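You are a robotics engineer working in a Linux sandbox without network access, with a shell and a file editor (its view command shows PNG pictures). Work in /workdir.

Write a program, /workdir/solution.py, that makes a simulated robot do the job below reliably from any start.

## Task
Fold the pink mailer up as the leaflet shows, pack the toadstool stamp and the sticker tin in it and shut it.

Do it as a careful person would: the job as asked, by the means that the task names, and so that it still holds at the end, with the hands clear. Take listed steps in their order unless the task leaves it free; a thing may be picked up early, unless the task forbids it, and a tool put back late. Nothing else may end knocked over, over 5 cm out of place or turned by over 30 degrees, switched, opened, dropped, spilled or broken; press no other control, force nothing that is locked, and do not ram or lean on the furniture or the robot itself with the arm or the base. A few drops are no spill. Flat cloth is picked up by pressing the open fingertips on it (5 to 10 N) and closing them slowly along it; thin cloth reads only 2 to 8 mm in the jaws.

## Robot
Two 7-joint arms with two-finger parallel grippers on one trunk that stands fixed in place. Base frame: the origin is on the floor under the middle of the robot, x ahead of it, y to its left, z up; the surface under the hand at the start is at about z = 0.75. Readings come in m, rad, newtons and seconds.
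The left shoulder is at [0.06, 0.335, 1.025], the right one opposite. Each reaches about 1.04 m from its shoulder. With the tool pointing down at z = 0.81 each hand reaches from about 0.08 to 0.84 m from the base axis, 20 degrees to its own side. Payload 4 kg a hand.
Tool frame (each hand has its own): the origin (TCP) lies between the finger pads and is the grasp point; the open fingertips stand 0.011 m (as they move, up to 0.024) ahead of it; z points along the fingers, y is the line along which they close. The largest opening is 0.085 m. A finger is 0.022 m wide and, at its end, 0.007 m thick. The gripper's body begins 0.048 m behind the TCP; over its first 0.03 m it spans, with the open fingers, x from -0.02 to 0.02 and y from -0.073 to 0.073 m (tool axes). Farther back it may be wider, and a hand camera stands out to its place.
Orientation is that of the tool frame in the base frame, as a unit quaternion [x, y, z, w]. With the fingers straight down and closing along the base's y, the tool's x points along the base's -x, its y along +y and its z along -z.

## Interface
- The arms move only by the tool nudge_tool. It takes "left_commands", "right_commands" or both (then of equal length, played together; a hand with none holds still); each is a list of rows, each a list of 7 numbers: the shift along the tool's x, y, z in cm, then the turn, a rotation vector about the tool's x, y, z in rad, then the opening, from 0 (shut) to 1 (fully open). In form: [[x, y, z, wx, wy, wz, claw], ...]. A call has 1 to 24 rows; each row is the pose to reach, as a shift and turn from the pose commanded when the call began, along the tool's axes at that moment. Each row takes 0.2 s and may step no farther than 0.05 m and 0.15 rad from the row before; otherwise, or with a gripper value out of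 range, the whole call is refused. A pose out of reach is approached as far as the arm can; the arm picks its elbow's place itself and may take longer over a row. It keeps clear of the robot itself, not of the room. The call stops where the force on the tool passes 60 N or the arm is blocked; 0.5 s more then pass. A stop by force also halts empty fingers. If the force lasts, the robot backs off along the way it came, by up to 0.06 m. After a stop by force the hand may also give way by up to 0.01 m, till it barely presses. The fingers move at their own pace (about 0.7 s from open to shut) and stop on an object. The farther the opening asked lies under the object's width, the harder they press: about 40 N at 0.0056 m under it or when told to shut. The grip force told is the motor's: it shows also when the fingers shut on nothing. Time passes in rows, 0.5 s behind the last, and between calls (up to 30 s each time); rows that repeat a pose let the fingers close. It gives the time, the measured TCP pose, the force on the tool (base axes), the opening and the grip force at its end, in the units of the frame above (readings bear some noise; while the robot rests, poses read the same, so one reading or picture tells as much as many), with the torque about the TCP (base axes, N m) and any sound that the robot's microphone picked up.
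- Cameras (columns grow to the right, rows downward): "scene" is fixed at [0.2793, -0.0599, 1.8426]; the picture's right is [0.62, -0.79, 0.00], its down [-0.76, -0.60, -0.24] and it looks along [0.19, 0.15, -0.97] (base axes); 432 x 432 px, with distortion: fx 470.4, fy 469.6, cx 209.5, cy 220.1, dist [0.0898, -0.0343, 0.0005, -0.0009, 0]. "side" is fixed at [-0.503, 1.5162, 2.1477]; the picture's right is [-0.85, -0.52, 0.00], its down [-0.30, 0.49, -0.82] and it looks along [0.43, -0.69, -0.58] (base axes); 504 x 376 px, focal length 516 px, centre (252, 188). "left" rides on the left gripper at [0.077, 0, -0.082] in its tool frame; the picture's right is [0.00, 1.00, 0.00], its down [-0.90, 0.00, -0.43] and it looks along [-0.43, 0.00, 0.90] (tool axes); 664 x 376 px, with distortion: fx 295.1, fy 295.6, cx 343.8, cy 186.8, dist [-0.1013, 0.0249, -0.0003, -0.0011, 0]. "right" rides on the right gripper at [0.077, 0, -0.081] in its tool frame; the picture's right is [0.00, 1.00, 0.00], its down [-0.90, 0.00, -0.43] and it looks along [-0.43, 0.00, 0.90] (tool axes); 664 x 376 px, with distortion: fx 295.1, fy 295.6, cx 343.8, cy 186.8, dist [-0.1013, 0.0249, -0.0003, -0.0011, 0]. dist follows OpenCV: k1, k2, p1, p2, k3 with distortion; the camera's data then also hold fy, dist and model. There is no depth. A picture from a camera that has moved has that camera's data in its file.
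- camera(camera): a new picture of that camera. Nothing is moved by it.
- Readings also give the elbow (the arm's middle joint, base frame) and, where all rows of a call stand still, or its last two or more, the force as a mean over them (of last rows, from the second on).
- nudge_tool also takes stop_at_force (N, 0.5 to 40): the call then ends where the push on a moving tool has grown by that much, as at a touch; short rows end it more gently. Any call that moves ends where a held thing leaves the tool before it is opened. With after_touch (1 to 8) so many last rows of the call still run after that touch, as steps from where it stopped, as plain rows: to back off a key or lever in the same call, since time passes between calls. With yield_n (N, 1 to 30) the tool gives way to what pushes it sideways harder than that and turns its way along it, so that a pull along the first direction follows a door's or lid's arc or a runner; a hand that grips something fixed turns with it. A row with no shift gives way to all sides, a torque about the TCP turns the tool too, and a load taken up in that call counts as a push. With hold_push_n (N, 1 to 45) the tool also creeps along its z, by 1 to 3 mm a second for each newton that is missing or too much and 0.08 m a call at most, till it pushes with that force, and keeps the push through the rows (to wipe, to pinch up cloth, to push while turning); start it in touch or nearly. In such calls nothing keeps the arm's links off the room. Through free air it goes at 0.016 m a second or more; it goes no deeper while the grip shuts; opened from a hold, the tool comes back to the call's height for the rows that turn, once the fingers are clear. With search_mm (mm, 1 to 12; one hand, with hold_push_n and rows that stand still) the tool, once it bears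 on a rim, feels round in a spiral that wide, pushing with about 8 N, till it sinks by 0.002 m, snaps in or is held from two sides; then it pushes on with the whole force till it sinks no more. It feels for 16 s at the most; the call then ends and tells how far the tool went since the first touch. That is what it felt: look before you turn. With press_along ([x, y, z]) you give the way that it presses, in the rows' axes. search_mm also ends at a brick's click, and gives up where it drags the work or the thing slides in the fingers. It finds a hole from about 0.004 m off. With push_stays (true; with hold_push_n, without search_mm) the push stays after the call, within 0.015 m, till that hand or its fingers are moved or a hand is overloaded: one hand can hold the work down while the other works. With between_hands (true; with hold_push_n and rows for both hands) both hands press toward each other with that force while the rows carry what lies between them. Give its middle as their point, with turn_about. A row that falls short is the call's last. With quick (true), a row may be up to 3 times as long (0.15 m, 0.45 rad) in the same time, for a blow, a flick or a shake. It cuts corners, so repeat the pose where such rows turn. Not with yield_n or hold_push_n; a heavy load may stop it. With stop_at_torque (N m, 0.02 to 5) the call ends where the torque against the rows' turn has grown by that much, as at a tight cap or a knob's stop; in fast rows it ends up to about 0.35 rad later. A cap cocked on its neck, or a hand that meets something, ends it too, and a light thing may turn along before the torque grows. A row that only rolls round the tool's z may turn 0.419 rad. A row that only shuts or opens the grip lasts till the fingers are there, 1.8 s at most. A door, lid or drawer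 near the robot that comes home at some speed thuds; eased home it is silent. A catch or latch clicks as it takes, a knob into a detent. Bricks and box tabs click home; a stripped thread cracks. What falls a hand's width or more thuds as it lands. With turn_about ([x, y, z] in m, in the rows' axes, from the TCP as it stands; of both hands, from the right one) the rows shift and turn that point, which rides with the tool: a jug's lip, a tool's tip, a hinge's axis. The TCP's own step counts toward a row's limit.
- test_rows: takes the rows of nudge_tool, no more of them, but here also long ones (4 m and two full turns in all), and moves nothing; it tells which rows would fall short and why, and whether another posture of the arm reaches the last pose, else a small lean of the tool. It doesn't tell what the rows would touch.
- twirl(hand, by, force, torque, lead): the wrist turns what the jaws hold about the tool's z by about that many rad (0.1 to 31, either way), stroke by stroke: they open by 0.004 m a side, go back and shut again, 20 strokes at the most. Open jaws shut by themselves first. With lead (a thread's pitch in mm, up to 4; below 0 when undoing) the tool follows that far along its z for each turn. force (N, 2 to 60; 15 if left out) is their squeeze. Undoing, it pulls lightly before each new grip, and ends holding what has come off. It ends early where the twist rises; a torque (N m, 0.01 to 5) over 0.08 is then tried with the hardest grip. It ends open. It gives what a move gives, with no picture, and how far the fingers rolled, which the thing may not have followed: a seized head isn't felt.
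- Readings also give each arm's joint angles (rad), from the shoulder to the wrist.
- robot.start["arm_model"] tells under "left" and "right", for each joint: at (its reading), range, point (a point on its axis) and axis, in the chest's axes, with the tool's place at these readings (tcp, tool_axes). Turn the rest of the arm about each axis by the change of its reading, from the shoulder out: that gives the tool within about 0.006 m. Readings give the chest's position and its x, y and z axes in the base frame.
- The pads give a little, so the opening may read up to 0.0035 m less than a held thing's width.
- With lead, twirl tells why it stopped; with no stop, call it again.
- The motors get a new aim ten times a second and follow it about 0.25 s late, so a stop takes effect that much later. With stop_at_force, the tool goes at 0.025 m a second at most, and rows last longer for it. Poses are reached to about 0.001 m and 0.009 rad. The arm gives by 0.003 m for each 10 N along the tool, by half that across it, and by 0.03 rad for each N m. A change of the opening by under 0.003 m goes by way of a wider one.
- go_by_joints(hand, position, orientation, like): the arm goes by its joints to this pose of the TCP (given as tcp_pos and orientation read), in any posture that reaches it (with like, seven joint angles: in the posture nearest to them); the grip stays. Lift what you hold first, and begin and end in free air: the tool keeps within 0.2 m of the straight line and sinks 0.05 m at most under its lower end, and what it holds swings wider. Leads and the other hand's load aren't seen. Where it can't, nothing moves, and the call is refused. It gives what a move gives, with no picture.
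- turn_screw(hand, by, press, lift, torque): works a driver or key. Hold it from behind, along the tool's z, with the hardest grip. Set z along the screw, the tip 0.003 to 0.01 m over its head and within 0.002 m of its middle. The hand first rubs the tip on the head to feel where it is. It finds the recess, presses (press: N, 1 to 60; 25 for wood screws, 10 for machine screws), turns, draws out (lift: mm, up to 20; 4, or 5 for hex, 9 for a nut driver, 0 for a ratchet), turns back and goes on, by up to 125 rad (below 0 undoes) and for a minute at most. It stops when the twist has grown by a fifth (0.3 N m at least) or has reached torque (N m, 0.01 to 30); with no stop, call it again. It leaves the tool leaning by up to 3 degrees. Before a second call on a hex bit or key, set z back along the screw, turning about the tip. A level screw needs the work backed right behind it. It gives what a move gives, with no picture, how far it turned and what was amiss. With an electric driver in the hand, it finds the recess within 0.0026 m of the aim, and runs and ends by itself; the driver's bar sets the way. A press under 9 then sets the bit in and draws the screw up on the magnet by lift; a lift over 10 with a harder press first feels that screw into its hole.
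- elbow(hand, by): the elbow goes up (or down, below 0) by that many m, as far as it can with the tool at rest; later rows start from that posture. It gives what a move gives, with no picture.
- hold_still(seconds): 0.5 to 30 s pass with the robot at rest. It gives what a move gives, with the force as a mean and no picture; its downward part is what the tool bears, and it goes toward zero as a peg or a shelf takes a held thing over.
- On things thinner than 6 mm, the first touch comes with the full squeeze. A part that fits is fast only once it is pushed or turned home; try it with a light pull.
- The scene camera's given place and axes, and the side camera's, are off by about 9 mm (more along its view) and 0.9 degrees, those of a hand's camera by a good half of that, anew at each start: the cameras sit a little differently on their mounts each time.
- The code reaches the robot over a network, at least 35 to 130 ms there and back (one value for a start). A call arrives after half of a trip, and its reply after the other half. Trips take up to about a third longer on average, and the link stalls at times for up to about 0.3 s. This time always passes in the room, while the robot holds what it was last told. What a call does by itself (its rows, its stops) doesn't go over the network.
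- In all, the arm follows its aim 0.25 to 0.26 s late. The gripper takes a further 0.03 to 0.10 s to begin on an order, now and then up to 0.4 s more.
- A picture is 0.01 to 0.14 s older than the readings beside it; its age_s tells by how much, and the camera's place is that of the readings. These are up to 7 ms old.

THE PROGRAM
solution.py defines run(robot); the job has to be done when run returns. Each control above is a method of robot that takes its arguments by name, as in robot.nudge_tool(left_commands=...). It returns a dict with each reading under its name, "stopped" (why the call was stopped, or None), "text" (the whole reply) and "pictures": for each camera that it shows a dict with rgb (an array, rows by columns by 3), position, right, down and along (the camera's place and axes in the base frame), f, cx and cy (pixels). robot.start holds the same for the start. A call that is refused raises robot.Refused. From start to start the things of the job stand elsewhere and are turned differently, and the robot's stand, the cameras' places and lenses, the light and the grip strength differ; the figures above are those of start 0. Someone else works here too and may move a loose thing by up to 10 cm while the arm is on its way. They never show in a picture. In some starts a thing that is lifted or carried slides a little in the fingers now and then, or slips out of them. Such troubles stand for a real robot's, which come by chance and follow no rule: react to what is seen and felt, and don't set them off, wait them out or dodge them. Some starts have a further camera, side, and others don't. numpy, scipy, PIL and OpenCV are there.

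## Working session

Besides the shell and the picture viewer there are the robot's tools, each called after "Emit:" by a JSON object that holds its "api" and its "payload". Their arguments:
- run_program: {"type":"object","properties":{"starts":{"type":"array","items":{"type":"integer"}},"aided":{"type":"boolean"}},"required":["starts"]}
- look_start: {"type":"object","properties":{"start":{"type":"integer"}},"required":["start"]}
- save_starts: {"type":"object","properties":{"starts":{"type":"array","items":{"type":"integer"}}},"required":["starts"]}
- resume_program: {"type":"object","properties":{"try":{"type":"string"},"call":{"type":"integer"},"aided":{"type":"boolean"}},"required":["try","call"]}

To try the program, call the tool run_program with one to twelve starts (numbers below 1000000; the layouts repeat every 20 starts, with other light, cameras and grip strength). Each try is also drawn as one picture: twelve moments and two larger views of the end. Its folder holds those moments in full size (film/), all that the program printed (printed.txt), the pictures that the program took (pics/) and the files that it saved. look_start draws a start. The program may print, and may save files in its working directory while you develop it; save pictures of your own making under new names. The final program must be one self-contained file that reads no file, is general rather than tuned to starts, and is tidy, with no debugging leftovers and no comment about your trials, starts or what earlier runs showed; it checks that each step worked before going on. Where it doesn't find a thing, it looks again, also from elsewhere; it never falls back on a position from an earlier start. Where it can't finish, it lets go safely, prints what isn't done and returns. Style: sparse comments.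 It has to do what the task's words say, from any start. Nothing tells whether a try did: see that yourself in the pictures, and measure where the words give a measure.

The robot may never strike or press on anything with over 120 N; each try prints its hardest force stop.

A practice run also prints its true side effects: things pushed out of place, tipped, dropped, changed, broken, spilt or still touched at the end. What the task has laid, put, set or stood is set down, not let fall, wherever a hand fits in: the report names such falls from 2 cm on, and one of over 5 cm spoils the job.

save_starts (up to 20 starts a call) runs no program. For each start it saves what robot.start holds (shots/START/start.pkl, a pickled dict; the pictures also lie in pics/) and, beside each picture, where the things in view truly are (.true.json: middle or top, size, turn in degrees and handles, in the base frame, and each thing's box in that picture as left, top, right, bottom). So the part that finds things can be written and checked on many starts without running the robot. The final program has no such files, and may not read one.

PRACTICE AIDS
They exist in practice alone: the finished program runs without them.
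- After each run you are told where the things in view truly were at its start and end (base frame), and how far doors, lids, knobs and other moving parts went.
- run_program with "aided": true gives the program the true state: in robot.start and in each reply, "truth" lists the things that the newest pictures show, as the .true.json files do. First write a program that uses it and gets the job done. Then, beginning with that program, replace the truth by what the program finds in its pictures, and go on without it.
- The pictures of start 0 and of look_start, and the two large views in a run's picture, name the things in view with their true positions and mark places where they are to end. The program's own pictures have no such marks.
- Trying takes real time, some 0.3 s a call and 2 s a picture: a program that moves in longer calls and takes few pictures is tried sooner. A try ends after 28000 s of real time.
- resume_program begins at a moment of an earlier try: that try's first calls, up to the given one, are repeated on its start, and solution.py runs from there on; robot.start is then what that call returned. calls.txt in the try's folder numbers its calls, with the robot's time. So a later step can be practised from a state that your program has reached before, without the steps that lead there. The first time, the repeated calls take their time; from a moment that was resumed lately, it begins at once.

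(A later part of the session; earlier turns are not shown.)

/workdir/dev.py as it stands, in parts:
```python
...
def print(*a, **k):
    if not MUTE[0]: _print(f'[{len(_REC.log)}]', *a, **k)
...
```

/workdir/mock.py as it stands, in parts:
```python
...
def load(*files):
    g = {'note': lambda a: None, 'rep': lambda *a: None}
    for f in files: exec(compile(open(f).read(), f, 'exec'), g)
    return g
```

```bash
cd /workdir && cat steps.py
```

```text
LOOKING = Pose((235, 10, 245), (17, 12, 162))


def stand_by(arms, x, y):
    """Both hands go up beside the place, from where their cameras see it."""
    arms.frame = Frame(np.clip(x, 0.42, 0.54), np.clip(y, -0.02, 0.08))
    arms.move_both({s: [arms.aimed(s).moved(w=max(0, 170 - arms.aimed(s).tip[2]) / 2), LOOKING] for s in NAME},
                   step=42, turn=8)
    for s in NAME:
        arms.straighten(s)


def withdraw(arms, hands=NAME):
    """Loosens the fingers and draws them straight back."""
    paths = {}
    for s in hands:
        pose = arms.measured(s)
        if pose.tip[2] < 225:
            pose = pose.moved(along=-2, opening=min(pose.opening + 14, FULL_OPENING))
            paths[s] = [pose] * 4 + [pose.moved(along=-np.clip(150 - pose.tip[2], 60, 110))]
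    if paths:
        arms.move_both(paths, step=15)


def slide_flat(arms, goal):
    """Squeezes the flat blank between two fingertips on opposite edges and slides it."""
    def fingers(edges, off, w=-0.5):
        return {s: Pose(at + outward * (11 + off) + w * W, (0, 0, azimuth))
                for s, (at, outward, azimuth) in edges.items()}

    def stretch(edges):
        return max(np.linalg.norm(arms.from_pose(s, pose)[0] - arms.linkage[s].points[1])
                   for s, pose in fingers(edges, 12).items())

    lid_side = RIGHT if goal.turn < 0 else LEFT
    across = {s: (vec(134.5, 79, 0), U, 90) for s in NAME}
    lengthwise = {lid_side: (vec(15, TUCK_END, 0), V, 180), -lid_side: (vec(25, -LID_HINGE, 0), -V, 0)}
    edges = lengthwise if abs(arms.frame.turn) > 50 else min(across, lengthwise, key=stretch)
    arms.approach(fingers(edges, 12, 12), 50)
    squeeze = fingers(edges, -3.5)
    arms.move_both({s: [fingers(edges, 12)[s], squeeze[s]] for s in NAME}, step=4, rest=2); rep(arms, 1, 'squeeze'); rep(arms, -1, 'squeeze')
    arms.carry(squeeze, goal); rep(arms, 1, 'slid')
    arms.move_both({s: [fingers(edges, 4)[s], fingers(edges, 10)[s], fingers(edges, 10, 50)[s]] for s in NAME})


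def slide_standing(arms, s, goal, angle):
    """Slides the mailer by its upright lid."""
    at = BACK_FLAP.point(angle, BACK_FLAP.length - 25)
    grip = Pose(at + vec(25, 0, -3), rot(U, angle - 90) @ attitude(25, 0, 90), FULL_OPENING)
    arms.move(s, grip.moved(u=120, along=-70))
    arms.approach({s: grip}, 60)
    grip = grip.moved(opening=0)
    arms.move(s, grip, rest=4); rep(arms, s, f'grip {arms.width(s):.1f}')
    arms.carry({s: grip}, goal); rep(arms, s, 'slid')
    arms.move(s, grip.moved(opening=60), rest=3)
    arms.move(s, grip.moved(along=-50, opening=60), grip.moved(u=150, along=-60))


def press(arms, s, pose, force):
    """Presses straight down from a pose that just touches."""
    arms.approach({s: pose.moved(along=-15)}, 95)
    pose = pose.moved(*pose.R[:2, 2] * -force / 4, -1.5 - force / 3)
    arms.move(s, pose, step=5, rest=3)
    for _ in range(3):
        error = arms.force(s) - force * W
        if np.linalg.norm(error[:2]) < 0.1 * force + 0.5 and abs(error[2]) < 0.2 * force:
            break
        pose = pose.moved(*np.clip(error * vec(0.5, 0.5, 0.33), -5, 5))
        arms.move(s, pose, rest=3)
    rep(arms, s, 'held')


def hold(arms, s, u, v, lean, force):
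    press(arms, s, Pose((u, v, 0), lean).at_height(CARD), force)


def let_go(arms, s, distance=100.0):
    pose = arms.measured(s)
    pose = Pose(pose.tip + 5 * W, arms.aimed(s).R, arms.opening[s])
    arms.move(s, pose, pose.moved(along=-distance))


def unpinch(arms, s, opening):
    pose = arms.aimed(s).moved(opening=opening)
    arms.move(s, pose, rest=3)
    arms.move(s, pose.moved(along=-110))


class Flap:
    """Hand poses at a flap that turns up about a crease of the base."""
    GAP = 51.0

    def __init__(self, outward, crease, length, azimuth, lean, push):
        self.n, self.e = outward, np.cross(W, outward)
        self.crease, self.length, self.lean, self.push = crease, length, lean, push
        self.upright = attitude(0, 0, azimuth)

    def point(self, angle, radius, outside=0.0):
        c, s = cs(angle)
        return self.n * (self.crease + radius * c + outside * s) + W * (CARD / 2 + radius * s - outside * c)

    def pose(self, at, lean, margin=0.0, gap=GAP, yaw=0.0, roll=0.0, finger=0):
        """The fingers' side touches `at`, `margin` above their tips."""
        R = rot(self.e, lean) @ rot(W, yaw) @ rot(self.n, roll) @ self.upright
        aside = finger * (gap / 2 + 7) * self.e
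        return Pose(at + aside, R, gap, self.upright.T @ (aside - 11 * self.n + margin * W))

    def at_edge(self, radius, yaw, roll):
        return self.pose(self.point(0, radius), 0, yaw=yaw, roll=roll, finger=np.sign(yaw)).at_height(-0.8)

    def sweep(self, way, gap=GAP):
        """Poses along (angle, radius, lean) marks; the fingers push the edge first, later the face."""
        way = np.array(way, float)
        poses = []
        for angle in np.linspace(way[0, 0], way[-1, 0], int(abs(way[-1, 0] - way[0, 0]) / 6) + 2):
            radius, lean = (np.interp(angle, way[:, 0], way[:, i]) for i in (1, 2))
            if angle + lean < 90:
                poses.append(self.pose(self.point(angle, self.length, CARD / 2), lean, self.length - radius, gap))
            else:
                poses.append(self.pose(self.point(angle, radius, CARD / 2), lean, 0, gap))
        return poses


BACK_FLAP = Flap(V, HALF_DEPTH, TUCK_END - HALF_DEPTH, 180, 35, 4.0)
FRONT_FLAP = Flap(-V, HALF_DEPTH, WALL, 180, 32, 8.0)
SIDE_FLAP = Flap(U, HALF_WIDTH, INNER_END - HALF_WIDTH, 90, 35, 4.0)


def raise_flap(arms, s, flap, upright):
    """One fingertip raises the flat flap's edge by friction, then the other gets under it and stands it up."""
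    length = flap.length
    start = flap.at_edge(length + 7, 4, 0)
    arms.move(s, start.moved(w=100), start.moved(w=15))
    arms.move(s, start, step=4, rest=2)
    radius = length - flap.push * 0.6
    for _ in range(4):
        arms.move(s, flap.at_edge(radius, 4, 0), step=3, rest=3); rep(arms, s, f'in {length - radius:.1f}')
        missing = flap.push - arms.force(s) @ flap.n
        if abs(missing) < 0.2 * flap.push:
            break
        radius -= missing * 0.6
    give = (flap.push - missing) * 0.6
    arms.move(s, *[flap.at_edge(radius - roll / 15, 4, roll) for roll in np.linspace(1, 7.5, 7)],
              *[flap.at_edge(radius - 0.5, yaw, 7.5) for yaw in (2, 0, -2, -4)], rest=2); rep(arms, s, 'yaw')
    path = []
    for height in np.arange(9.5, 23, 1.5):
        level = min(1, (height - 8) / 6)
        lean = min(flap.lean, 2.6 * (height - 8))
        edge = flap.point(np.degrees(np.arcsin(height / length)), radius + give * lean / 70)
        path.append(flap.pose(edge, lean, 8, yaw=4 * (level - 1), roll=7.5 * (1 - level), finger=-1))
    arms.move(s, *path, rest=2); rep(arms, s, 'ramp')
    angles = np.linspace(np.degrees(np.arcsin(25 / length)), 45, int(length / 20) + 4)
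    path = flap.sweep([(23, length - 18, flap.lean), (50, length - 20, flap.lean), (upright, length - 20, 25)])
    arms.move(s, *[flap.pose(flap.point(a, length - 2), flap.lean, 8 + a / 5) for a in angles], *path[5:], rest=2); rep(arms, s, 'up')
    arms.move(s, *path[::-1], path[0].moved(*flap.n * 10), path[0].moved(*flap.n * 10 + 50 * W))


def start_wall(arms, s, e):
    if e == BACK:
        hold(arms, -s, 10, -20, (15, -20, 40), 25)
    else:
        hold(arms, -s, 18, -3, (33, 0, 90), 32)
    raise_flap(arms, s, BACK_FLAP if e == BACK else FRONT_FLAP, 95)
    let_go(arms, -s)


def overfold_wall(arms, s, e, rest):
    """Folds a wall far inward, so that it springs back to about upright."""
    flap = BACK_FLAP if e == BACK else FRONT_FLAP
    length = flap.length
    if e == BACK:
        hold(arms, -s, 134, -25, (40, 0, 60), 20)
        way = [(rest - 12, length - 22, 30), (100, length - 25, 25), (120, 150, 20), (132, 90, 15), (135, 47, 15)]
    else:
        hold(arms, -s, 112, 25, (40, 0, 95), 34)
        way = [(rest - 15, length - 18, 30), (80, length - 14, 25), (135, 47, 0)]
    path = [pose.moved(u=22 * e) for pose in flap.sweep(way, 0)]
    arms.move(s, path[0].moved(*flap.n * 8, along=-40), path[0].moved(*flap.n * 8))
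    arms.move(s, *path, step=18, rest=2); rep(arms, s, '135')
    low = flap.pose(flap.point(146, 50, CARD / 2), 0, gap=0).moved(u=10 if e == BACK else -20)
    for depth in (12, 21, 27):
        arms.move(s, low.moved(w=-depth), step=3, rest=2); rep(arms, s, depth)
        if arms.force(s)[2] > 30:
            break
    back = [pose for pose in path[::-1] if pose.tip @ flap.n < flap.point(60, length) @ flap.n + 11]
    arms.move(s, *back, back[-1].moved(w=80))
    let_go(arms, -s)


class Corner:
    """Poses of the shut fingers as they swing a flap about an upright crease."""

    def __init__(self, u, v, height, way):
        self.crease, self.height, self.way = vec(u, v, 0), height, np.array(way, float)

    def pose(self, angle, back_off=0.0):
        *lean, radius = (np.interp(angle, self.way[:, 0], column) for column in self.way.T[1:])
        R, (c, s), e = attitude(*lean), cs(angle), np.sign(self.crease[1])
        along, push = vec(c, -e * s, 0), vec(-s, -e * c, 0)
        reach = 11 * abs(R[:, 0] @ push) + 7 * abs(R[:, 1] @ push) + CARD / 2 + back_off
        return Pose(self.crease + radius * along - reach * push, R).at_height(self.height)


# Each mark: the flap's angle, the hand's lean outward and backward, its camera's azimuth, the radius.
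EARS = {BACK: Corner(EAR_HINGE, HALF_DEPTH + 2.5, 6, [
            (0, 45, 5, 138, 40), (35, 40, -12, 132, 39), (70, 38, -13, 146, 39), (105, 28, -12, 160, 38),
            (145, 18, -17, 165, 36), (170, 14, -20, 165, 36)]),
        FRONT: Corner(EAR_HINGE, -HALF_DEPTH - 2.5, 6, [
            (0, 5, -18, 175, 39), (45, 18, -16, 175, 39), (90, 24, 0, 165, 39), (135, 12, 9, 155, 38),
            (170, 4, 8, 170, 36)])}
WING = Corner(WING_HINGE, HALF_DEPTH + 5, 96, [
    (0, 35, 10, 140, 38), (45, 35, -4, 140, 38), (90, 30, -8, 160, 38), (135, 20, -16, 165, 38), (180, 14, -20, 165, 38)])


def swing(arms, s, corner, back_off=28.0):
    start = corner.pose(0, back_off)
    arms.move(s, start.moved(along=-80, w=40), start.moved(along=-25))
    arms.move(s, start, step=8)
    arms.move(s, *map(corner.pose, np.arange(0, corner.way[-1, 0] + 1, 10)), rest=2); rep(arms, s, 'swung')
    arms.move(s, *map(corner.pose, np.arange(160, 69, -15)), corner.pose(70).moved(along=-50, w=50)); rep(arms, s, 'off')


def fold_ears(arms, s, ends):
    hold(arms, -s, 150, -10, (20, 0, 90), 25)
    for e in ends:
        swing(arms, s, EARS[e])
    let_go(arms, -s)


def start_side(arms, s):
    hold(arms, -s, 15, 0, (22, -2, 90), 22)
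    raise_flap(arms, s, SIDE_FLAP, 92)
    let_go(arms, -s, 150)


def hold_ear(arms, s, wall):
    """Pinches a back ear and presses it down, which holds the back wall upright."""
    grip = Pose((86, 26, 32), (0, -3, 180), 28)
    arms.approach({s: grip})
    grip = grip.moved(opening=0)
    arms.move(s, grip, rest=4); rep(arms, s, f'ear {arms.width(s):.1f}')
    crease, turn = vec(0, HALF_DEPTH, CARD / 2), rot(U, np.clip(87 - wall, 0, 18))
    grip = Pose(crease + turn @ (grip.tip - crease), turn @ grip.R)
    arms.move(s, grip, turn=3, rest=2)
    for _ in range(2):
        grip = grip.moved(*np.clip((arms.force(s) - 12 * W) * vec(0.5, 0.5, 0.4), -5, 5))
        arms.move(s, grip, rest=3); rep(arms, s, 'pressed')


def hold_wall(arms, s, v=-20.0, lean=-10.0):
    """Pinches a finished side wall."""
    grip = Pose((85, v, 32), (0, lean, 180), 36)
    arms.approach({s: grip})
    arms.move(s, grip.moved(opening=0), rest=4)
    arms.move(s, grip.moved(w=-2.5, opening=0), rest=2); rep(arms, s, f'wall {arms.width(s):.1f}')


def right_front_wall(arms, s):
    poke = Pose((40, -60, 42), (0, 0, 150))
    arms.move(s, poke.moved(v=-30, w=70), poke.moved(v=-30))
    arms.move(s, poke, step=8, rest=2); rep(arms, s, 'poke')
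    arms.move(s, poke.moved(v=-30), poke.moved(v=-30, w=100))


def roll_side(arms, s, rest):
    """One finger rolls the side over the ears, then the pinch sends its tabs home. Tells if they clicked."""
    def finger(u, w, edge=-7.0):
        return Pose(vec(u, -3, w) + rot(V, 10) @ U * (33 - edge), (10, -3, 180), 66)

    def rolled(angle):
        c, n = cs(angle)
        return finger(85 - 48 * n + 2 * c, 62 + 48 * c + 2 * n, np.interp(angle, (70, 110), (-7, 0)))

    def pinch(u, opening, w=22):
        return Pose((u, -3, w), (0, -3, 180), opening)

    flap = SIDE_FLAP
    path = [finger(*(flap.point(a, flap.length, CARD / 2) - rot(V, 10) @ W * 16)[::2])
            for a in np.arange(min(rest, 80) - 14, 80, 7)]
    arms.move(s, path[0].moved(u=10, w=70), path[0].moved(u=10))
    arms.move(s, *path, *[finger(*flap.point(a, 108, CARD / 2)[::2]) for a in (84, 92)], rest=2); rep(arms, s, '92')
    arms.sounds = ''
    arms.move(s, *map(rolled, range(12, 145, 12)), rest=2); rep(arms, s, '144')
    for u, opening in ((80, 34), (83, 22), (84, 16), (85, 10), (85, 0)):
        arms.move(s, pinch(u, opening), step=3, rest=3); rep(arms, s, f'shut {arms.width(s):.1f}')
    arms.move(s, pinch(85, 0, 16), step=3, rest=3); rep(arms, s, f'down {arms.width(s):.1f}')
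    home = arms.width(s) < 12 and 'click' in arms.sounds
    arms.move(s, pinch(78, 40), step=3, rest=3)
    arms.move(s, pinch(78, 40, 120))
    return home


def above(arms, s, thing):
    """The open hand over a thing, ready to close across its width."""
    u, v, _ = arms.frame.to_local(thing.place.origin)
    azimuth = 120 if thing.round else (s * thing.place.turn + 25) % 180 - 25
    return Pose((s * u, v, 110), (0, 0, azimuth - s * arms.frame.turn), thing.width + 28)


def pick(arms, s, thing):
    grip = above(arms, s, thing).moved(w=-106)
    arms.move(s, grip.moved(w=24), step=15)
    arms.move(s, grip, stop_at_force=8)
    grip = grip.moved(opening=thing.width - 10)
    arms.move(s, grip, rest=4); rep(arms, s, f'picked {arms.width(s):.1f}')
    if abs(arms.width(s) - thing.width) > 4:
        raise Failed(f'the {thing.name} is not in the fingers')
    arms.move(s, grip.moved(w=12), step=6, carrying=True)


def set_down(arms, s, thing, pose):
    arms.move(s, pose, step=3, rest=2, carrying=True); rep(arms, s, 'set')
    if abs(arms.width(s) - thing.width) > 4:
        raise Failed(f'the {thing.name} has slipped')
    arms.move(s, pose.moved(opening=thing.width + 7), rest=3)
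    arms.move(s, pose.moved(w=30, opening=thing.width + 7))


def park(arms, s, thing, place):
    u, v, _ = arms.frame.to_local(place.origin)
    held = arms.aimed(s)
    pose = Pose((s * u, v, 3), held.R, held.opening)
    arms.move(s, pose.moved(w=13), step=20, carrying=True)
    set_down(arms, s, thing, pose)


def put_inside(arms, s, thing):
    """Carries the thing low to the mailer's side, then over the wall."""
    held = arms.aimed(s)
    down = Pose((14, -2, 3 + CARD), rot(U, 6) @ attitude(0, 0, 180), held.opening)
    beside = Pose((180, -2, 16), (0, 0, 180), held.opening)
    arms.move(s, beside, beside.moved(w=66), down.moved(w=76), down.moved(w=12), step=20, carrying=True)
    set_down(arms, s, thing, down)


def push_aside(arms, s):
    """Moves what lies in the middle of the mailer to this hand's side of it."""
    beside = Pose((-22, -2, 8), (0, -6, 180))
    arms.move(s, arms.aimed(s).moved(opening=0), beside.moved(w=30), beside)
    arms.move(s, beside.moved(u=40), step=8, rest=1); rep(arms, s, 'pushed')
    arms.move(s, beside.moved(u=32), beside.moved(u=32, w=30))


def fold_wing(arms, s):
    hold_wall(arms, -s)
    swing(arms, s, WING, 24)
    unpinch(arms, -s, 36)


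def crease_tuck(arms, s):
    """Pinches the tuck flap and turns it about its crease."""
    def grip(angle, opening=0.0):
        crease, turn = BACK_FLAP.point(88 - angle / 20, TUCK_HINGE - HALF_DEPTH), rot(U, angle - 2)
        return Pose(crease + turn @ vec(12, 0, 22), turn @ attitude(36, 0, 90), opening)

    hold_wall(arms, -s)
    arms.move(s, grip(0, 50).moved(along=-80), grip(0, 50))
    arms.move(s, grip(0), rest=4); rep(arms, s, f'tuck {arms.width(s):.1f}')
    arms.move(s, *map(grip, range(6, 85, 6)), rest=2); rep(arms, s, 84)
    arms.move(s, *map(grip, range(78, 41, -6)), grip(42, 30), rest=3)
    arms.move(s, grip(42, 30).moved(along=-80))
    unpinch(arms, -s, 36)


def on_lid(angle, radius):
    return vec(15, HALF_DEPTH, WALL + CARD / 2) + rot(U, angle) @ vec(0, CARD / 2, radius)


def lid_hand(at, lean, gap):
    return Pose(at, rot(U, -lean) @ attitude(35, 0, 90), gap, (-11, 0, 0))


def astride(lid, tuck, lean, radius):
    """One fingertip on the tuck's face, the other on the lid's; the hand leans back by `lean`."""
    out, across = rot(U, lid) @ V, rot(U, -lean) @ V
    edge = on_lid(lid, TUCK_HINGE - LID_HINGE)
    on_tuck = edge - out * CARD / 2 + rot(U, lid + tuck) @ vec(0, CARD / 2, radius)
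    gap = (edge - on_tuck) @ out / (across @ out)
    return lid_hand(on_tuck + across * gap / 2, lean, gap)


def shut_lid(arms, s, lid):
    """Pinches the tuck flap inward, lowers it behind the front wall and presses the lid home."""
    marks = np.array([(-2, 45, 15, 46), (0, 75, 15, 45), (2, 106, 14, 42), (25, 108, -2, 38), (48, 110, -16, 34),
                      (60, 110, -25, 32), (72, 108, -30, 27)], float)
    if lid > 8:
        lid = min(lid, 45)
        marks = np.vstack([marks[:3] + (lid - 2, 0, -0.65 * lid, 0), marks[marks[:, 0] > lid + 2]])
    press(arms, -s, Pose((93, -15, WALL + 3.5), (14, 0, -90)), 18)
    start = astride(*marks[0] - (0, 15, 0, 2)).moved(v=8, opening=44)
    arms.move(s, start.moved(along=-70), start)
    arms.move(s, *[astride(*(a + t * (b - a))) for a, b in zip(marks, marks[1:]) for t in (0, 0.25, 0.5, 0.75)],
              astride(*marks[-1]), rest=2); rep(arms, s, 'in')
    pressing = [lid_hand(on_lid(angle, 72) - rot(U, -lean) @ V * 40, lean, 80)
                for angle, lean in ((73, -28), (80, -20), (88, -12))]
    arms.move(s, pressing[0], step=5, rest=2); rep(arms, s, 'let')
    arms.move(s, *pressing[1:], step=5, rest=2); rep(arms, s, '88')
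    top = Pose(on_lid(90, 90), (20, 0, 90), 0, (-11, 0, 0))
    arms.move(s, pressing[-1].moved(w=50), top.moved(w=50), top.moved(w=25))
    arms.move(s, top.moved(w=-4), step=4, rest=3); rep(arms, s, 'home')
    arms.move(s, top.moved(w=80))
    let_go(arms, -s)
```

```bash
cd /workdir && cat job.py; cat geo.py
```

```text
WORK_PLACE = Frame(0.52, 0.07)
SURVEY = Pose((150, 0, 270), (8, 0, 90)), Pose((200, -20, 250), (14, -12, 10))


class Job:
    def __init__(self, robot):
        self.robot = robot
        self.eyes = Eyes(robot)
        self.arms = Arms(robot, Frame(0.45, 0.02), self.watch)
        self.place = WORK_PLACE
        self.watching = False
        self.loose = [STAMP, TIN]

    def angle(self, *name):
        return self.eyes.angles.get(name if len(name) > 1 else name[0], 0.0)

    def watch(self):
        if self.watching and self.eyes.mailer_moved():
            raise Failed('the mailer has been moved')

    def look(self, expected={}, near=None):
        near = near or self.eyes.frame
        stand_by(self.arms, *near.origin[:2])
        self.eyes.look()
        self.eyes.follow(near, expected)
        self.arms.frame = self.eyes.frame

    def survey(self):
        """Finds the flat blank and trues the cameras on it."""
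        arms, eyes = self.arms, self.eyes
        stand_by(arms, 0.45, 0.02)
        eyes.look()
        eyes.find_blank()
        views = eyes.views
        arms.frame = Frame(np.clip(eyes.frame.to_world((0, 50, 0))[0], 0.42, 0.52), np.clip(eyes.frame.origin[1], 0, 0.08))
        for pose in SURVEY:
            arms.move_both({s: [pose] for s in NAME}, step=42, turn=8)
            views = views + eyes.take(*NAME.values())
        eyes.calibrate(views)
        self.look()
        self.watching = True

    def achieve(self, what, done, step, expected={}, tries=3, near=None, prepare=True):
        """Repeats a step until a look shows that it has worked."""
        for attempt in range(tries + 1):
            if done():
                return
            if attempt == tries:
                raise Failed(f'could not {what}')
            if prepare:
                self.prepare()
            print('>', what)
            try:
                step()
            except Failed as trouble:
                print(f'trouble when trying to {what}: {trouble}')
                withdraw(self.arms)
            self.look(expected, near)

    def in_place(self):
        frame = self.eyes.frame
        return np.linalg.norm(frame.origin - self.place.origin) < 0.025 and abs(frame.turn - self.place.turn) < 12

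    def free_place(self, thing):
        """Where to put a thing that lies in the way of the folding; None if it does not."""
        x, y, _ = thing.place.origin
        s = RIGHT if y < self.eyes.frame.origin[1] else LEFT
        edge = max(0.32 - s * WORK_PLACE.origin[1], 0.3 - s * self.eyes.frame.origin[1])
        if -s * y < edge:
            return Frame(np.clip(x, 0.43, 0.55), -s * (edge + 0.045))

    def prepare(self):
        """Clears the table round the mailer and slides it to where the hands work on it."""
        for thing in self.loose:
            self.eyes.spot(thing)
            self.achieve(f'move the {thing.name} out of the way', lambda: not self.free_place(self.find(thing)),
                         lambda: self.clear(thing), tries=4, prepare=False)
        wall = self.angle('wall', BACK)
        if wall < 8:
            slide = lambda: slide_flat(self.arms, self.place)
        elif wall > 65 and self.angle('tuck') < 15:
            slide = lambda: slide_standing(self.arms, RIGHT if self.eyes.frame.turn < 0 else LEFT, self.place, wall)
        else:
            return
        self.achieve('slide the mailer within reach', self.in_place, slide, near=self.place, prepare=False)

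    def find(self, thing):
        self.eyes.spot(thing)
        return thing

    def take(self, thing):
        """Looks at the thing from right above, until the hand is true to it, and picks it up."""
        arms = self.arms
        s = RIGHT if thing.place.origin[1] < self.eyes.frame.origin[1] else LEFT
        for _ in range(4):
            pose = above(arms, s, thing)
            arms.move(s, pose, step=42, turn=8)
            self.eyes.inspect(thing, NAME[s])
            new = above(arms, s, thing)
            if np.linalg.norm(new.tip - pose.tip) < 8 and np.abs(new.R - pose.R).max() < 0.2:
                pick(arms, s, thing)
                return s
        raise Failed(f'the {thing.name} does not keep its place')

    def clear(self, thing):
        s = self.take(thing)
        place = self.free_place(thing) or thing.place
        park(self.arms, s, thing, place)
        thing.place = place

    def fold_walls(self):
        arms = self.arms
        s = RIGHT if self.eyes.frame.turn < 0 else LEFT
        for e, label, hand, self.place in ((BACK, 'back', s, Frame(0.41, 0.05 * s, -54 * s)), (FRONT, 'front', RIGHT, WORK_PLACE)):
            self.achieve(f'lift the {label} wall', lambda: self.angle('wall', e) > 25,
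                         lambda: start_wall(arms, hand, e), {('wall', e): 46}, tries=4)
            self.achieve(f'stand the {label} wall up', lambda: self.angle('wall', e) > 75,
                         lambda: overfold_wall(arms, hand, e, self.angle('wall', e)), {('wall', e): 84})

    def fold_ears(self):
        for s in NAME:
            def open_ears():
                return [e for e in (BACK, FRONT) if self.angle('ear', s, e) < 70]
            self.achieve(f'fold the {NAME[s]} ears in', lambda: not open_ears(),
                         lambda: fold_ears(self.arms, s, open_ears()), {('ear', s, e): 89 for e in (BACK, FRONT)})

    def fold_sides(self):
        arms = self.arms
        for s in NAME:
            self.achieve(f'lift the {NAME[s]} outer wall', lambda: self.angle('outer', s) > 22,
                         lambda: start_side(arms, s), {('outer', s): 42}, tries=4)
        clicked = set()

        def roll(s):
            if clicked:
                hold_wall(arms, -s, 0, -4)
            else:
                hold_ear(arms, -s, self.angle('wall', BACK))
                right_front_wall(arms, s)
            if roll_side(arms, s, self.angle('outer', s)):
                clicked.add(s)
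            unpinch(arms, -s, 36 if -s in clicked else 24)

        for s in NAME:
            self.achieve(f'click the {NAME[s]} inner wall home', lambda: s in clicked and self.angle('outer', s) > 80,
                         lambda: roll(s), {('outer', s): 90, ('top', s): 82, ('inner', s): 98, ('wall', BACK): 89, ('wall', FRONT): 86})

    def pack(self):
        def put(thing):
            s = self.take(thing)
            put_inside(self.arms, s, thing)
            thing.place = Frame(*self.eyes.frame.to_world((14 * s, -2, 0))[:2], self.eyes.frame.turn)
            if self.loose:
                push_aside(self.arms, s)
                thing.place = Frame(*self.eyes.frame.to_world((48 * s, -2, 0))[:2], self.eyes.frame.turn)
            self.arms.move(s, self.arms.aimed(s).moved(w=70))

        def inside(thing):
            u, v, _ = self.eyes.frame.to_local(self.find(thing).place.origin)
            return abs(u) < 70 and abs(v) < 40

        while self.loose:
            thing = self.loose.pop(0)
            self.achieve(f'pack the {thing.name}', lambda: inside(thing), lambda: put(thing), tries=5)

    def shut(self):
        arms = self.arms
        for s in NAME:
            self.achieve(f'fold the {NAME[s]} wing', lambda: self.angle('wing', s) > 80,
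                         lambda: fold_wing(arms, s), {('wing', s): 91})
        self.achieve('crease the tuck flap', lambda: self.angle('tuck') > 30, lambda: crease_tuck(arms, RIGHT), {'tuck': 44})
        self.achieve('shut the lid', lambda: self.angle('lid') > 85, lambda: shut_lid(arms, RIGHT, self.angle('lid')),
                     {'lid': 91, 'tuck': 89})


def run(robot):
    job = Job(robot)
    stages = [(job.survey, 'find the mailer'), (job.fold_walls, 'fold the front and back walls'),
              (job.fold_ears, 'fold the ears'), (job.fold_sides, 'fold the side walls'),
              (job.pack, 'pack the stamp and the tin'), (job.shut, 'shut the lid')]
    for i, (stage, _) in enumerate(stages):
        try:
            stage()
        except (Failed, robot.Refused) as trouble:
            print(f'Stopped: {trouble}. Not done: ' + ', '.join(words for _, words in stages[i:]) + '.')
            withdraw(job.arms)
            return
    print('The mailer is folded, packed and shut.')
import pickle, numpy as np, cv2
from scipy.spatial.transform import Rotation as Rot
from scipy.optimize import least_squares
from scipy.ndimage import map_coordinates
from lib0 import *
d=pickle.load(open('runs/015_start5/log.pkl','rb'))
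P=[r['pictures']['left'] for n,k,r in d['log'] if n=='camera' and k['camera']=='left']
def proj(p,X,m):
    R=np.array([p['right'],p['down'],p['along']])
    c=(X-p['position'])@R.T
    c=Rot.from_rotvec(m[3:]).apply(c)+m[:3]
    x=c[:,0]/c[:,2];y=c[:,1]/c[:,2];r=x*x+y*y;k1,k2,p1,p2,k3=p['dist']
    s=1+k1*r+k2*r*r
    return np.stack([p['f']*(x*s+2*p1*x*y+p2*(r+2*x*x))+p['cx'],p['fy']*(y*s+p1*(r+2*y*y)+2*p2*x*y)+p['cy']],1)
F=Frame([0.426,-0.031],-92.2)
def pink(im):
    f=im.astype(np.float32)+1
    return (f[...,2]-f[...,1])/f.sum(2)
def grid(res):
    u=np.arange(-230,230,res);v=np.arange(285,-130,-res);U,V=np.meshgrid(u,v)
    return U.shape,F.o+np.stack([U.ravel(),V.ravel(),np.full(U.size,3.)],1)/1000@F.R.T
def valid(q): return (q[:,0]>3)&(q[:,0]<660)&(q[:,1]>3)&(q[:,1]<232)
m=np.zeros(6)
for sg,res in ((5,4),(2,3),(1,2)):
    sh,X=grid(res)
    I=[cv2.GaussianBlur(np.clip(pink(p['rgb']),-0.07,0.0),(0,0),sg) for p in P]
    W=np.array([valid(proj(p,X,m)) for p in P]).astype(float)
    def f(m):
        A=np.array([map_coordinates(i,proj(p,X,m).T[::-1],order=1) for i,p in zip(I,P)])
        mu=(A*W).sum(0)/np.maximum(W.sum(0),1)
        return ((A-mu)*W).ravel()
    r=least_squares(f,m,diff_step=None,x_scale=[.001]*3+[.004]*3,max_nfev=12,loss='soft_l1',f_scale=0.01);m=r.x;print(m,r.cost)
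sh,X=grid(0.25)
acc=np.zeros((*sh,3));ws=np.zeros(sh)
for p in P:
    q=proj(p,X,m);w=valid(q)/np.linalg.norm(X-p['position'],axis=1)**6
    im=cv2.remap(p['rgb'],q[:,0].reshape(sh).astype('f4'),q[:,1].reshape(sh).astype('f4'),cv2.INTER_CUBIC)
    w=w.reshape(sh);acc+=im*w[...,None];ws+=w
M=(acc/np.maximum(ws,1e-9)[...,None]).astype(np.uint8)[...,::-1].copy()
cv2.imwrite('v/mosaic.png',M)
for x in range(-220,221,20):
    cv2.line(M,((x+230)*4,0),((x+230)*4,14),(255,255,255),1);cv2.putText(M,str(x),((x+230)*4-14,28),0,0.45,(0,0,0),1)
for y in range(-120,281,20):
    cv2.line(M,(0,(285-y)*4),(14,(285-y)*4),(255,255,255),1);cv2.putText(M,str(y),(16,(285-y)*4+4),0,0.45,(0,0,0),1)
cv2.imwrite('v/a.png',M)
```

View /workdir/start0/pics/000_scene.png

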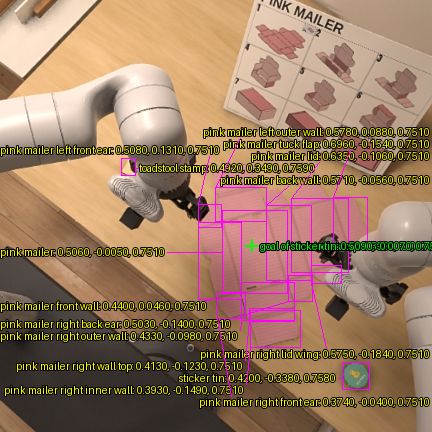

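```bash
cd /workdir && cat mjob.py; cat tools.py; python3 - <<'E'
import pickle,json
d=pickle.load(open('shots/5/start.pkl','rb'))
print(d.keys())
print({k:(v if k!='rgb' else v.shape) for k,v in d['pictures']['left'].items()})
import glob
print(glob.glob('shots/5/pics/*'))
for t in json.load(open(glob.glob('shots/5/pics/*scene.true.json')[0])): print(t)
E
```

```text
# whole job in the kinematic mock; reports elbow range, joint margins and transit clearances per step
import sys, mock, json, glob, collections, inspect
from mock import np, Rot
g=mock.load('core.py','model.py','things.py','steps.py','job.py')
C={}; exec(open('coll.py').read().split('import pickle')[0],C)
START=int(sys.argv[1]); 
for a in sys.argv[2:]: exec(a,g)
T={}
for f in glob.glob(f'shots/{START}/pics/*.true.json'):
    d=json.load(open(f))
    for t in (d if isinstance(d,list) else d['things']): T[t['name']]=t
Frame=g['Frame']
class Eyes:
    def __init__(s,r): s.angles={}; s.views=[]; m=T['pink mailer']; s.frame=Frame(*m['centre'][:2],(m['yaw']+90+180)%360-180)
    def look(s): pass
    def take(s,*a): return []
    def find_blank(s): pass
    def calibrate(s,v): pass
    def follow(s,near,exp): s.frame=near; s.angles.update(exp); EXP.clear()
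    def mailer_moved(s): return False
    def spot(s,t):
        if t.place is None: t.place=Frame(*T[t.name]['centre'][:2],T[t.name]['yaw'])
    def inspect(s,t,c): pass
g['Eyes']=Eyes
EXP={}; STAT=collections.OrderedDict(); cur=['survey']
class M(mock.Mock):
    def nudge_tool(s,**k):
        fn=[f.function for f in inspect.stack()[1:] if f.function not in('play','move','move_both','<module>','<lambda>','approach','carry','press','hold')][0]
        st=STAT.setdefault(cur[0],{})
        n=len(next(v for key,v in k.items() if key.endswith('commands')))
        base={h:s.arm[h].fk(s.q[h])[:2] for h in s.arm}
        for i in range(n):
            P={}
            for h,sd in (('right',1),('left',-1)):
                a=s.arm[h]
                if h+'_commands' in k:
                    r=np.array(k[h+'_commands'][i]); t,R=base[h]; pr=np.array(k[h+'_commands'][i-1]) if i else np.zeros(7)
                    if np.linalg.norm(r[:3]-pr[:3])>5 or (Rot.from_rotvec(pr[3:6]).inv()*Rot.from_rotvec(r[3:6])).magnitude()>.15: st['REFUSED '+fn]=1
                    s.q[h],bad=s.ik(h,t+R@r[:3]/100,R@Rot.from_rotvec(r[3:6]).as_matrix(),s.q[h]); s.w[h]=r[6]*.0854
                    if bad: st['SHORT '+h[0]+fn]=1
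                t,R,J,_=a.fk(s.q[h]); q=s.q[h]
                def lo(key,v,lim):
                    if v<lim: st[key]=min(st.get(key,9e9),round(float(v),2))
                def hi(key,v,lim):
                    if v>lim: st[key]=max(st.get(key,-9e9),round(float(v),2))
                hi(h[0]+'.ey+',-sd*J[3,1],.44 if sd>0 else .55); lo(h[0]+'.ey-',-sd*J[3,1],.15); hi(h[0]+'.wy',-sd*J[5,1],.42 if sd>0 else .55); hi(h[0]+'.q4+',q[3],2.38); lo(h[0]+'.q4-',q[3],.5); hi(h[0]+'.q6',abs(q[5]),1.85); hi(h[0]+'.q7',abs(q[6]),3.0); lo(h[0]+'.q6-',q[5],0)
                A=job.arms; keep=A.frame; A.frame=job.eyes.frame; P[sd]=A.to_pose(sd,t,R,s.w[h]*1000); A.frame=keep
                P[h]=J
                if CHECK and h+'_commands' in k and fn in('stand_by','hold_ear','hold_wall','let_go','unpinch','survey','right_front_wall','start_side','start_wall','fold_ears','overfold_wall','shut_lid','put_inside','push_aside','take') and cur[0][:5]!='slide' and P[sd].tip[2]>70:
                    an={**job.eyes.angles,**(EXP if fn in('stand_by','let_go','unpinch') else {})}
                    if not(fn in('overfold_wall','shut_lid') and sd==WORKER[0]):
                      for w in C['clear'](P[sd],sd,an,12).split():
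                        kk,v=w.split(':'); lo(f'{h[0]}:{fn}:{kk}',float(v),12)
            d=min(np.linalg.norm(a-b) for a in np.vstack([np.linspace(P['right'][i],P['right'][j],6) for i,j in((3,5),(5,6))]) for b in np.vstack([np.linspace(P['left'][i],P['left'][j],6) for i,j in((3,5),(5,6))])); lo('arms',d,.2)
            if CHECK and i%3==0 and np.linalg.norm(P[1].tip*[1,1,1]-P[-1].tip*[-1,1,1])<260: lo('hands',C['hands'](P[1],P[-1]),25)
        s.t+=.2*n+.6; r=s.read(); r['heard']='click'
        for h in s.arm:
            if fn in('pick','set_down'): r[h+'_grip_width']+=.01
        return r
    def elbow(s,hand,by):
        st=STAT.setdefault(cur[0],{}); st['elbow']=st.get('elbow',0)+1
        import io,contextlib
        with contextlib.redirect_stdout(io.StringIO()): return super().elbow(hand,by)
CHECK=g.get('CHECK',0); WORKER=[1]
def pr(*a):
    if a[0]=='>': cur[0]=a[1]
    else: print(*a)
g['print']=pr
J=g['Job']; old=J.achieve
def ach(s,what,done,step,expected={},**k):
    def st(): EXP.update(expected); step()
    return old(s,what,done,st,expected,**k)
J.achieve=ach; oi=J.__init__
def init(s,r):
    global job; job=s; oi(s,r)
J.__init__=init
m=M(START); g['run'](m)
for k,v in STAT.items():
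    if v: print(f'{k[:28]:28s}',' '.join(f'{a}={b}' for a,b in v.items()))
print('time',round(m.t),'calls',m.n)
import cv2, numpy as np, pickle, json, glob
def up(p,out,s=3,box=None):
    im=cv2.imread(p)
    if box: im=im[box[1]:box[3],box[0]:box[2]]
    cv2.imwrite(out,cv2.resize(im,None,fx=s,fy=s,interpolation=cv2.INTER_CUBIC))
def mont(ps,out,cols=4,s=1.0,lab=None):
    ims=[cv2.imread(p) if isinstance(p,str) else p for p in ps]
    ims=[cv2.resize(i,None,fx=s,fy=s,interpolation=cv2.INTER_AREA if s<1 else cv2.INTER_CUBIC) for i in ims]
    h=max(i.shape[0] for i in ims);w=max(i.shape[1] for i in ims)
    rows=(len(ims)+cols-1)//cols
    M=np.zeros((rows*h,cols*w,3),np.uint8)
    for k,i in enumerate(ims):
        i=i.copy()
        cv2.putText(i,str(lab[k] if lab else k),(3,16),0,0.55,(0,255,255),2)
        M[k//cols*h:k//cols*h+i.shape[0],k%cols*w:k%cols*w+i.shape[1]]=i
    cv2.imwrite(out,M)
dict_keys(['stopped', 'text', 'time', 'left_tcp_pos', 'left_orientation', 'left_force', 'left_wrist_torque', 'left_grip_width', 'left_grip_force', 'left_joint angles', 'left_elbow', 'right_tcp_pos', 'right_orientation', 'right_force', 'right_wrist_torque', 'right_grip_width', 'right_grip_force', 'right_joint angles', 'right_elbow', 'chest position', 'chest axes', 'pictures', 'arm_model'])
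{'position': array([0.4414, 0.1632, 1.1181]), 'right': array([-8.e-04,  1.e+00,  8.e-04]), 'down': array([9.031e-01, 5.000e-04, 4.294e-01]), 'along': array([ 0.4294,  0.0011, -0.9031]), 'f': 295.1, 'cx': 343.8, 'cy': 186.8, 'fy': 295.6, 'dist': array([-0.1013,  0.0249, -0.0003, -0.0011,  0.    ]), 'model': 'radial', 'age_s': 0.094, 'rgb': (376, 664, 3)}
['shots/5/pics/000_scene.png', 'shots/5/pics/000_left.json', 'shots/5/pics/000_left.png', 'shots/5/pics/000_side.true.json', 'shots/5/pics/000_scene.json', 'shots/5/pics/000_scene.true.json', 'shots/5/pics/000_right.true.json', 'shots/5/pics/000_right.png', 'shots/5/pics/000_left.true.json', 'shots/5/pics/000_side.json', 'shots/5/pics/000_right.json', 'shots/5/pics/000_side.png']
time_s
things
```

```bash
cd /workdir && python3 - <<'E'
import pickle,json,glob
d=json.load(open(glob.glob('shots/5/pics/*scene.true.json')[0]))
for t in d['things']: print(t)
for i in range(20):
    T={}
    for f in glob.glob(f'shots/{i}/pics/*.true.json'):
        for t in json.load(open(f))['things']: T[t['name']]=t
    m=T['pink mailer']
    print(i, m['centre'][:2], round((m['yaw']+90+180)%360-180), *[(k[:5],T[k]['centre'][:2],T[k]['yaw']) if k in T else None for k in ('toadstool stamp','sticker tin')], 'side' if glob.glob(f'shots/{i}/pics/*side.png') else '')
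E
cat mock.py
```

```text
{'name': 'pink mailer', 'centre': [0.426, -0.031, 0.751], 'size': [0.176, 0.107, 0.003], 'yaw': -92.0, 'tilt': 0, 'foot_top_z': [0.75, 0.753], 'box': [191, 185, 264, 250]}
{'name': 'toadstool stamp', 'centre': [0.508, 0.376, 0.759], 'size': [0.052, 0.04, 0.018], 'yaw': -102.0, 'tilt': 0, 'foot_top_z': [0.75, 0.768], 'box': [104, 112, 127, 135]}
{'name': 'pink mailer inside', 'top': [0.43, -0.031, 0.753], 'size': [0.132, 0.08], 'yaw': -92.0}
{'name': 'sticker tin', 'centre': [0.428, -0.413, 0.758], 'size': [0.052, 0.052, 0.017], 'yaw': -43.0, 'tilt': 0, 'foot_top_z': [0.75, 0.767], 'box': [342, 273, 363, 292]}
{'name': 'pink mailer right inner wall', 'centre': [0.419, -0.214, 0.751], 'handles': [[0.418, -0.235, 0.751]], 'moves': 'turns', 'axis': [-1.0, 0.04, 0.0], 'pivot': [0.42, -0.185, 0.751], 'now': 0.0, 'shut_open': [90.0, 0.0], 'box': [266, 230, 301, 271]}
{'name': 'pink mailer left inner wall', 'centre': [0.433, 0.152, 0.751], 'handles': [[0.434, 0.173, 0.751]], 'moves': 'turns', 'axis': [1.0, -0.04, 0.0], 'pivot': [0.432, 0.123, 0.751], 'now': 0.0, 'shut_open': [90.0, 0.0], 'box': [154, 165, 190, 204]}
{'name': 'pink mailer left back ear', 'centre': [0.512, 0.074, 0.751], 'handles': [[0.509, 0.092, 0.751]], 'moves': 'turns', 'axis': [1.0, -0.04, 0.0], 'pivot': [0.513, 0.051, 0.751], 'now': 0.0, 'shut_open': [90.0, 0.0], 'box': [198, 165, 222, 184]}
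{'name': 'pink mailer left wall top', 'centre': [0.432, 0.12, 0.751], 'moves': 'turns', 'axis': [1.0, -0.04, 0.0], 'pivot': [0.432, 0.116, 0.751], 'now': 0.0, 'shut_open': [90.0, 0.0], 'box': [171, 175, 192, 206]}
{'name': 'pink mailer right wall top', 'centre': [0.42, -0.182, 0.751], 'moves': 'turns', 'axis': [-1.0, 0.04, 0.0], 'pivot': [0.42, -0.178, 0.751], 'now': 0.0, 'shut_open': [90.0, 0.0], 'box': [265, 229, 284, 261]}
{'name': 'pink mailer left outer wall', 'centre': [0.431, 0.087, 0.751], 'moves': 'turns', 'axis': [1.0, -0.04, 0.0], 'pivot': [0.43, 0.057, 0.751], 'now': -0.0, 'shut_open': [90.0, 0.0], 'box': [172, 174, 210, 217]}
{'name': 'pink mailer right back ear', 'centre': [0.503, -0.142, 0.751], 'handles': [[0.499, -0.16, 0.751]], 'moves': 'turns', 'axis': [-1.0, 0.04, 0.0], 'pivot': [0.506, -0.119, 0.751], 'now': 0.0, 'shut_open': [90.0, 0.0], 'box': [264, 200, 286, 223]}
{'name': 'pink mailer left lid wing', 'centre': [0.595, 0.061, 0.751], 'handles': [[0.606, 0.081, 0.751]], 'moves': 'turns', 'axis': [1.0, -0.04, 0.0], 'pivot': [0.592, 0.04, 0.751], 'now': 0.0, 'shut_open': [90.0, 0.0], 'box': [218, 138, 241, 169]}
{'name': 'pink mailer right outer wall', 'centre': [0.421, -0.149, 0.751], 'moves': 'turns', 'axis': [-1.0, 0.04, 0.0], 'pivot': [0.422, -0.119, 0.751], 'now': -0.0, 'shut_open': [90.0, 0.0], 'box': [245, 217, 283, 262]}
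{'name': 'pink mailer right lid wing', 'centre': [0.587, -0.136, 0.751], 'handles': [[0.597, -0.157, 0.751]], 'moves': 'turns', 'axis': [-1.0, 0.04, 0.0], 'pivot': [0.586, -0.114, 0.751], 'now': 0.0, 'shut_open': [90.0, 0.0], 'box': [272, 169, 301, 198]}
{'name': 'pink mailer right front ear', 'centre': [0.34, -0.136, 0.751], 'handles': [[0.343, -0.154, 0.751]], 'moves': 'turns', 'axis': [-1.0, 0.04, 0.0], 'pivot': [0.339, -0.112, 0.751], 'now': -0.0, 'shut_open': [90.0, 0.0], 'box': [234, 250, 258, 271]}
{'name': 'pink mailer left front ear', 'centre': [0.349, 0.081, 0.751], 'handles': [[0.353, 0.099, 0.751]], 'moves': 'turns', 'axis': [1.0, -0.04, 0.0], 'pivot': [0.346, 0.057, 0.751], 'now': -0.0, 'shut_open': [90.0, 0.0], 'box': [169, 210, 191, 235]}
0 [0.506, -0.005] -38 ('toads', [0.492, 0.349], -169.0) ('stick', [0.42, -0.338], -7.0) side
1 [0.538, 0.055] -107 ('toads', [0.472, 0.282], 106.0) ('stick', [0.496, -0.25], 150.0) side
2 [0.409, 0.038] -3 ('toads', [0.341, 0.288], -164.0) ('stick', [0.55, -0.229], -116.0) side
3 [0.386, -0.08] 24 ('toads', [0.431, 0.216], 71.0) ('stick', [0.538, -0.335], -167.0) side
4 [0.438, 0.109] 4 ('toads', [0.602, 0.379], 171.0) ('stick', [0.493, -0.228], 48.0) side
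5 [0.426, -0.031] -2 ('toads', [0.508, 0.376], -102.0) ('stick', [0.428, -0.413], -43.0) side
6 [0.306, 0.036] 14 ('toads', [0.496, 0.328], 29.0) ('stick', [0.362, -0.452], 68.0) side
7 [0.475, -0.044] -45 ('toads', [0.542, 0.329], -115.0) ('stick', [0.445, -0.306], 140.0) side
8 [0.47, 0.014] 31 ('toads', [0.463, 0.25], -178.0) ('stick', [0.489, -0.268], -115.0) side
9 [0.449, 0.018] 93 ('toads', [0.37, 0.422], 1.0) ('stick', [0.473, -0.186], 130.0) side
10 [0.426, -0.073] 28 ('toads', [0.423, 0.341], -160.0) ('stick', [0.355, -0.299], -161.0) side
11 [0.523, 0.014] -57 ('toads', [0.507, 0.394], 102.0) ('stick', [0.335, -0.261], -64.0) side
12 [0.412, -0.001] -57 ('toads', [0.385, 0.283], -92.0) ('stick', [0.51, -0.404], 15.0) side
13 [0.421, 0.04] -81 ('toads', [0.314, 0.22], -3.0) ('stick', [0.387, -0.306], 98.0) side
14 [0.482, 0.082] -29 ('toads', [0.417, 0.354], -80.0) ('stick', [0.607, -0.24], 166.0) side
15 [0.447, 0.014] 46 ('toads', [0.471, 0.405], -132.0) ('stick', [0.444, -0.412], -4.0) side
16 [0.397, -0.089] 2 ('toads', [0.614, 0.308], 92.0) ('stick', [0.503, -0.273], -180.0) side
17 [0.422, -0.05] -45 ('toads', [0.368, 0.321], -26.0) ('stick', [0.44, -0.304], 128.0) side
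18 [0.458, 0.128] -101 ('toads', [0.435, 0.307], -118.0) ('stick', [0.384, -0.284], 40.0) side
19 [0.315, 0.134] 11 ('toads', [0.36, 0.48], -134.0) ('stick', [0.484, -0.085], 95.0) side
import sys, pickle, inspect, numpy as np
from scipy.spatial.transform import Rotation as Rot
from ik import Arm
class Mock:
    class Refused(Exception): pass
    def __init__(s, start=5):
        s.start = pickle.load(open(f'shots/{start}/start.pkl', 'rb')); s.t = 0; s.n = 0
        s.arm = {h: Arm(s.start['arm_model'][h], np.array(s.start['chest position'])) for h in ('left', 'right')}
        s.q = {h: np.array(s.start[h + '_joint angles']) for h in s.arm}; s.w = {h: .085 for h in s.arm}
    def ik(s, h, p, R, q):
        a = s.arm[h]
        for i in range(8):
            t, Rt, P, A = a.fk(q); J = np.vstack([np.cross(A, t - P).T, A.T]); e = np.r_[p - t, Rot.from_matrix(R @ Rt.T).as_rotvec()]
            if np.abs(e).max() < 1e-5: break
            w = np.ones(7)
            for k in range(3):
                dq = (J * w).T @ np.linalg.solve((J * w) @ J.T + 1e-5 * np.eye(6), e)
                bad = (q + dq < a.rng[:, 0] - 1e-4) & (q <= a.rng[:, 0] + 1e-4) | (q + dq > a.rng[:, 1] + 1e-4) & (q >= a.rng[:, 1] - 1e-4)
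                if not bad.any(): break
                w[bad] = 0
            q = np.clip(q + np.clip(dq, -.3, .3), *a.rng.T)
        return q, np.abs(e[:3]).max() > .003 or np.abs(e[3:]).max() > .03
    def read(s):
        r = {'stopped': None, 'text': '', 'time': s.t}; s.n += 1
        for h, a in s.arm.items():
            t, R, P, _ = a.fk(s.q[h])
            r.update({h + '_tcp_pos': t, h + '_orientation': Rot.from_matrix(R).as_quat(), h + '_force': np.zeros(3), h + '_grip_width': s.w[h], h + '_grip_force': 0, h + '_joint angles': s.q[h], h + '_elbow': P[3]})
        return r
    def who(s): return '/'.join(f'{f.function}:{f.lineno}' for f in inspect.stack()[2:][::-1] if f.function not in ('play', 'move', 'move_both', '<module>', 'run', 'raise_elbow', 'who'))[-60:]
    def nudge_tool(s, **k):
        for key, rows in k.items():
            if not key.endswith('commands'): continue
            h = key[:-9]; a = s.arm[h]; t, R, _, _ = a.fk(s.q[h]); Q = []; E = []; short = False; rows = np.array(rows)
            D = np.diff(np.vstack([np.zeros(7), rows]), axis=0); Rs = Rot.from_rotvec(np.vstack([np.zeros(3), rows[:, 3:6]]))
            if np.linalg.norm(D[:, :3], axis=1).max() > 5 or (Rs[:-1].inv() * Rs[1:]).magnitude().max() > .15: print('REFUSED', s.who(), np.linalg.norm(D[:, :3], axis=1).max())
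            for r in rows:
                s.q[h], bad = s.ik(h, t + R @ r[:3] / 100, R @ Rot.from_rotvec(r[3:6]).as_matrix(), s.q[h]); short |= bad
                Q.append(s.q[h]); E.append(a.fk(s.q[h])[2][3])
            Q = np.array(Q); E = np.array(E) * [1, 1 if h == 'left' else -1, 1]; s.w[h] = rows[-1, 6] * .0854
            m = [x for x, c in ((f'SHORT', short), (f'q6={Q[:,5].min():.2f}', Q[:, 5].min() < .2), (f'q6={Q[:,5].max():.2f}', Q[:, 5].max() > 1.9), (f'q4={Q[:,3].max():.2f}', Q[:, 3].max() > 2.35), (f'q4={Q[:,3].min():.2f}', Q[:, 3].min() < .45),
                 (f'q7={abs(Q[:,6]).max():.2f}', abs(Q[:, 6]).max() > 2.9), (f'ey={E[:,1].min():.2f}', E[:, 1].min() < .1), (f'ey={E[:,1].max():.2f}', E[:, 1].max() > .48)) if c]
            if m: print(' ', s.n, h[0], s.who(), *m)
        s.t += .2 * len(rows) + .6
        return s.read()
    def elbow(s, hand, by):
        a = s.arm[hand]; q = s.q[hand]; t, R, P, _ = a.fk(q); z0 = P[3, 2]
        for i in range(200):
            _, _, P, A = a.fk(q); J = np.vstack([np.cross(A, t - P).T, A.T]); n = np.linalg.svd(J)[2][-1]
            g = np.cross(A[:3], P[3] - P[:3])[:, 2] @ n[:3] * np.sign(by)
            if abs(g) < .004 or abs(P[3, 2] - z0) > abs(by): break
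            q2 = q + .02 * np.sign(g) * n
            if (q2 < a.rng[:, 0]).any() or (q2 > a.rng[:, 1]).any(): break
            q = s.ik(hand, t, R, q2)[0]
        s.q[hand] = q; s.t += 2; print('  elbow', hand, s.who(), q.round(1)); return s.read()
    def go_by_joints(s, hand, position, orientation, like):
        q = np.array(like, float)
        for i in range(6): q = s.ik(hand, np.array(position), Rot.from_quat(orientation).as_matrix(), q)[0]
        s.q[hand] = q; s.t += 3; return s.read()
def load(*files):
    g = {'note': lambda a: None, 'rep': lambda *a: None}
    for f in files: exec(compile(open(f).read(), f, 'exec'), g)
    return g
```

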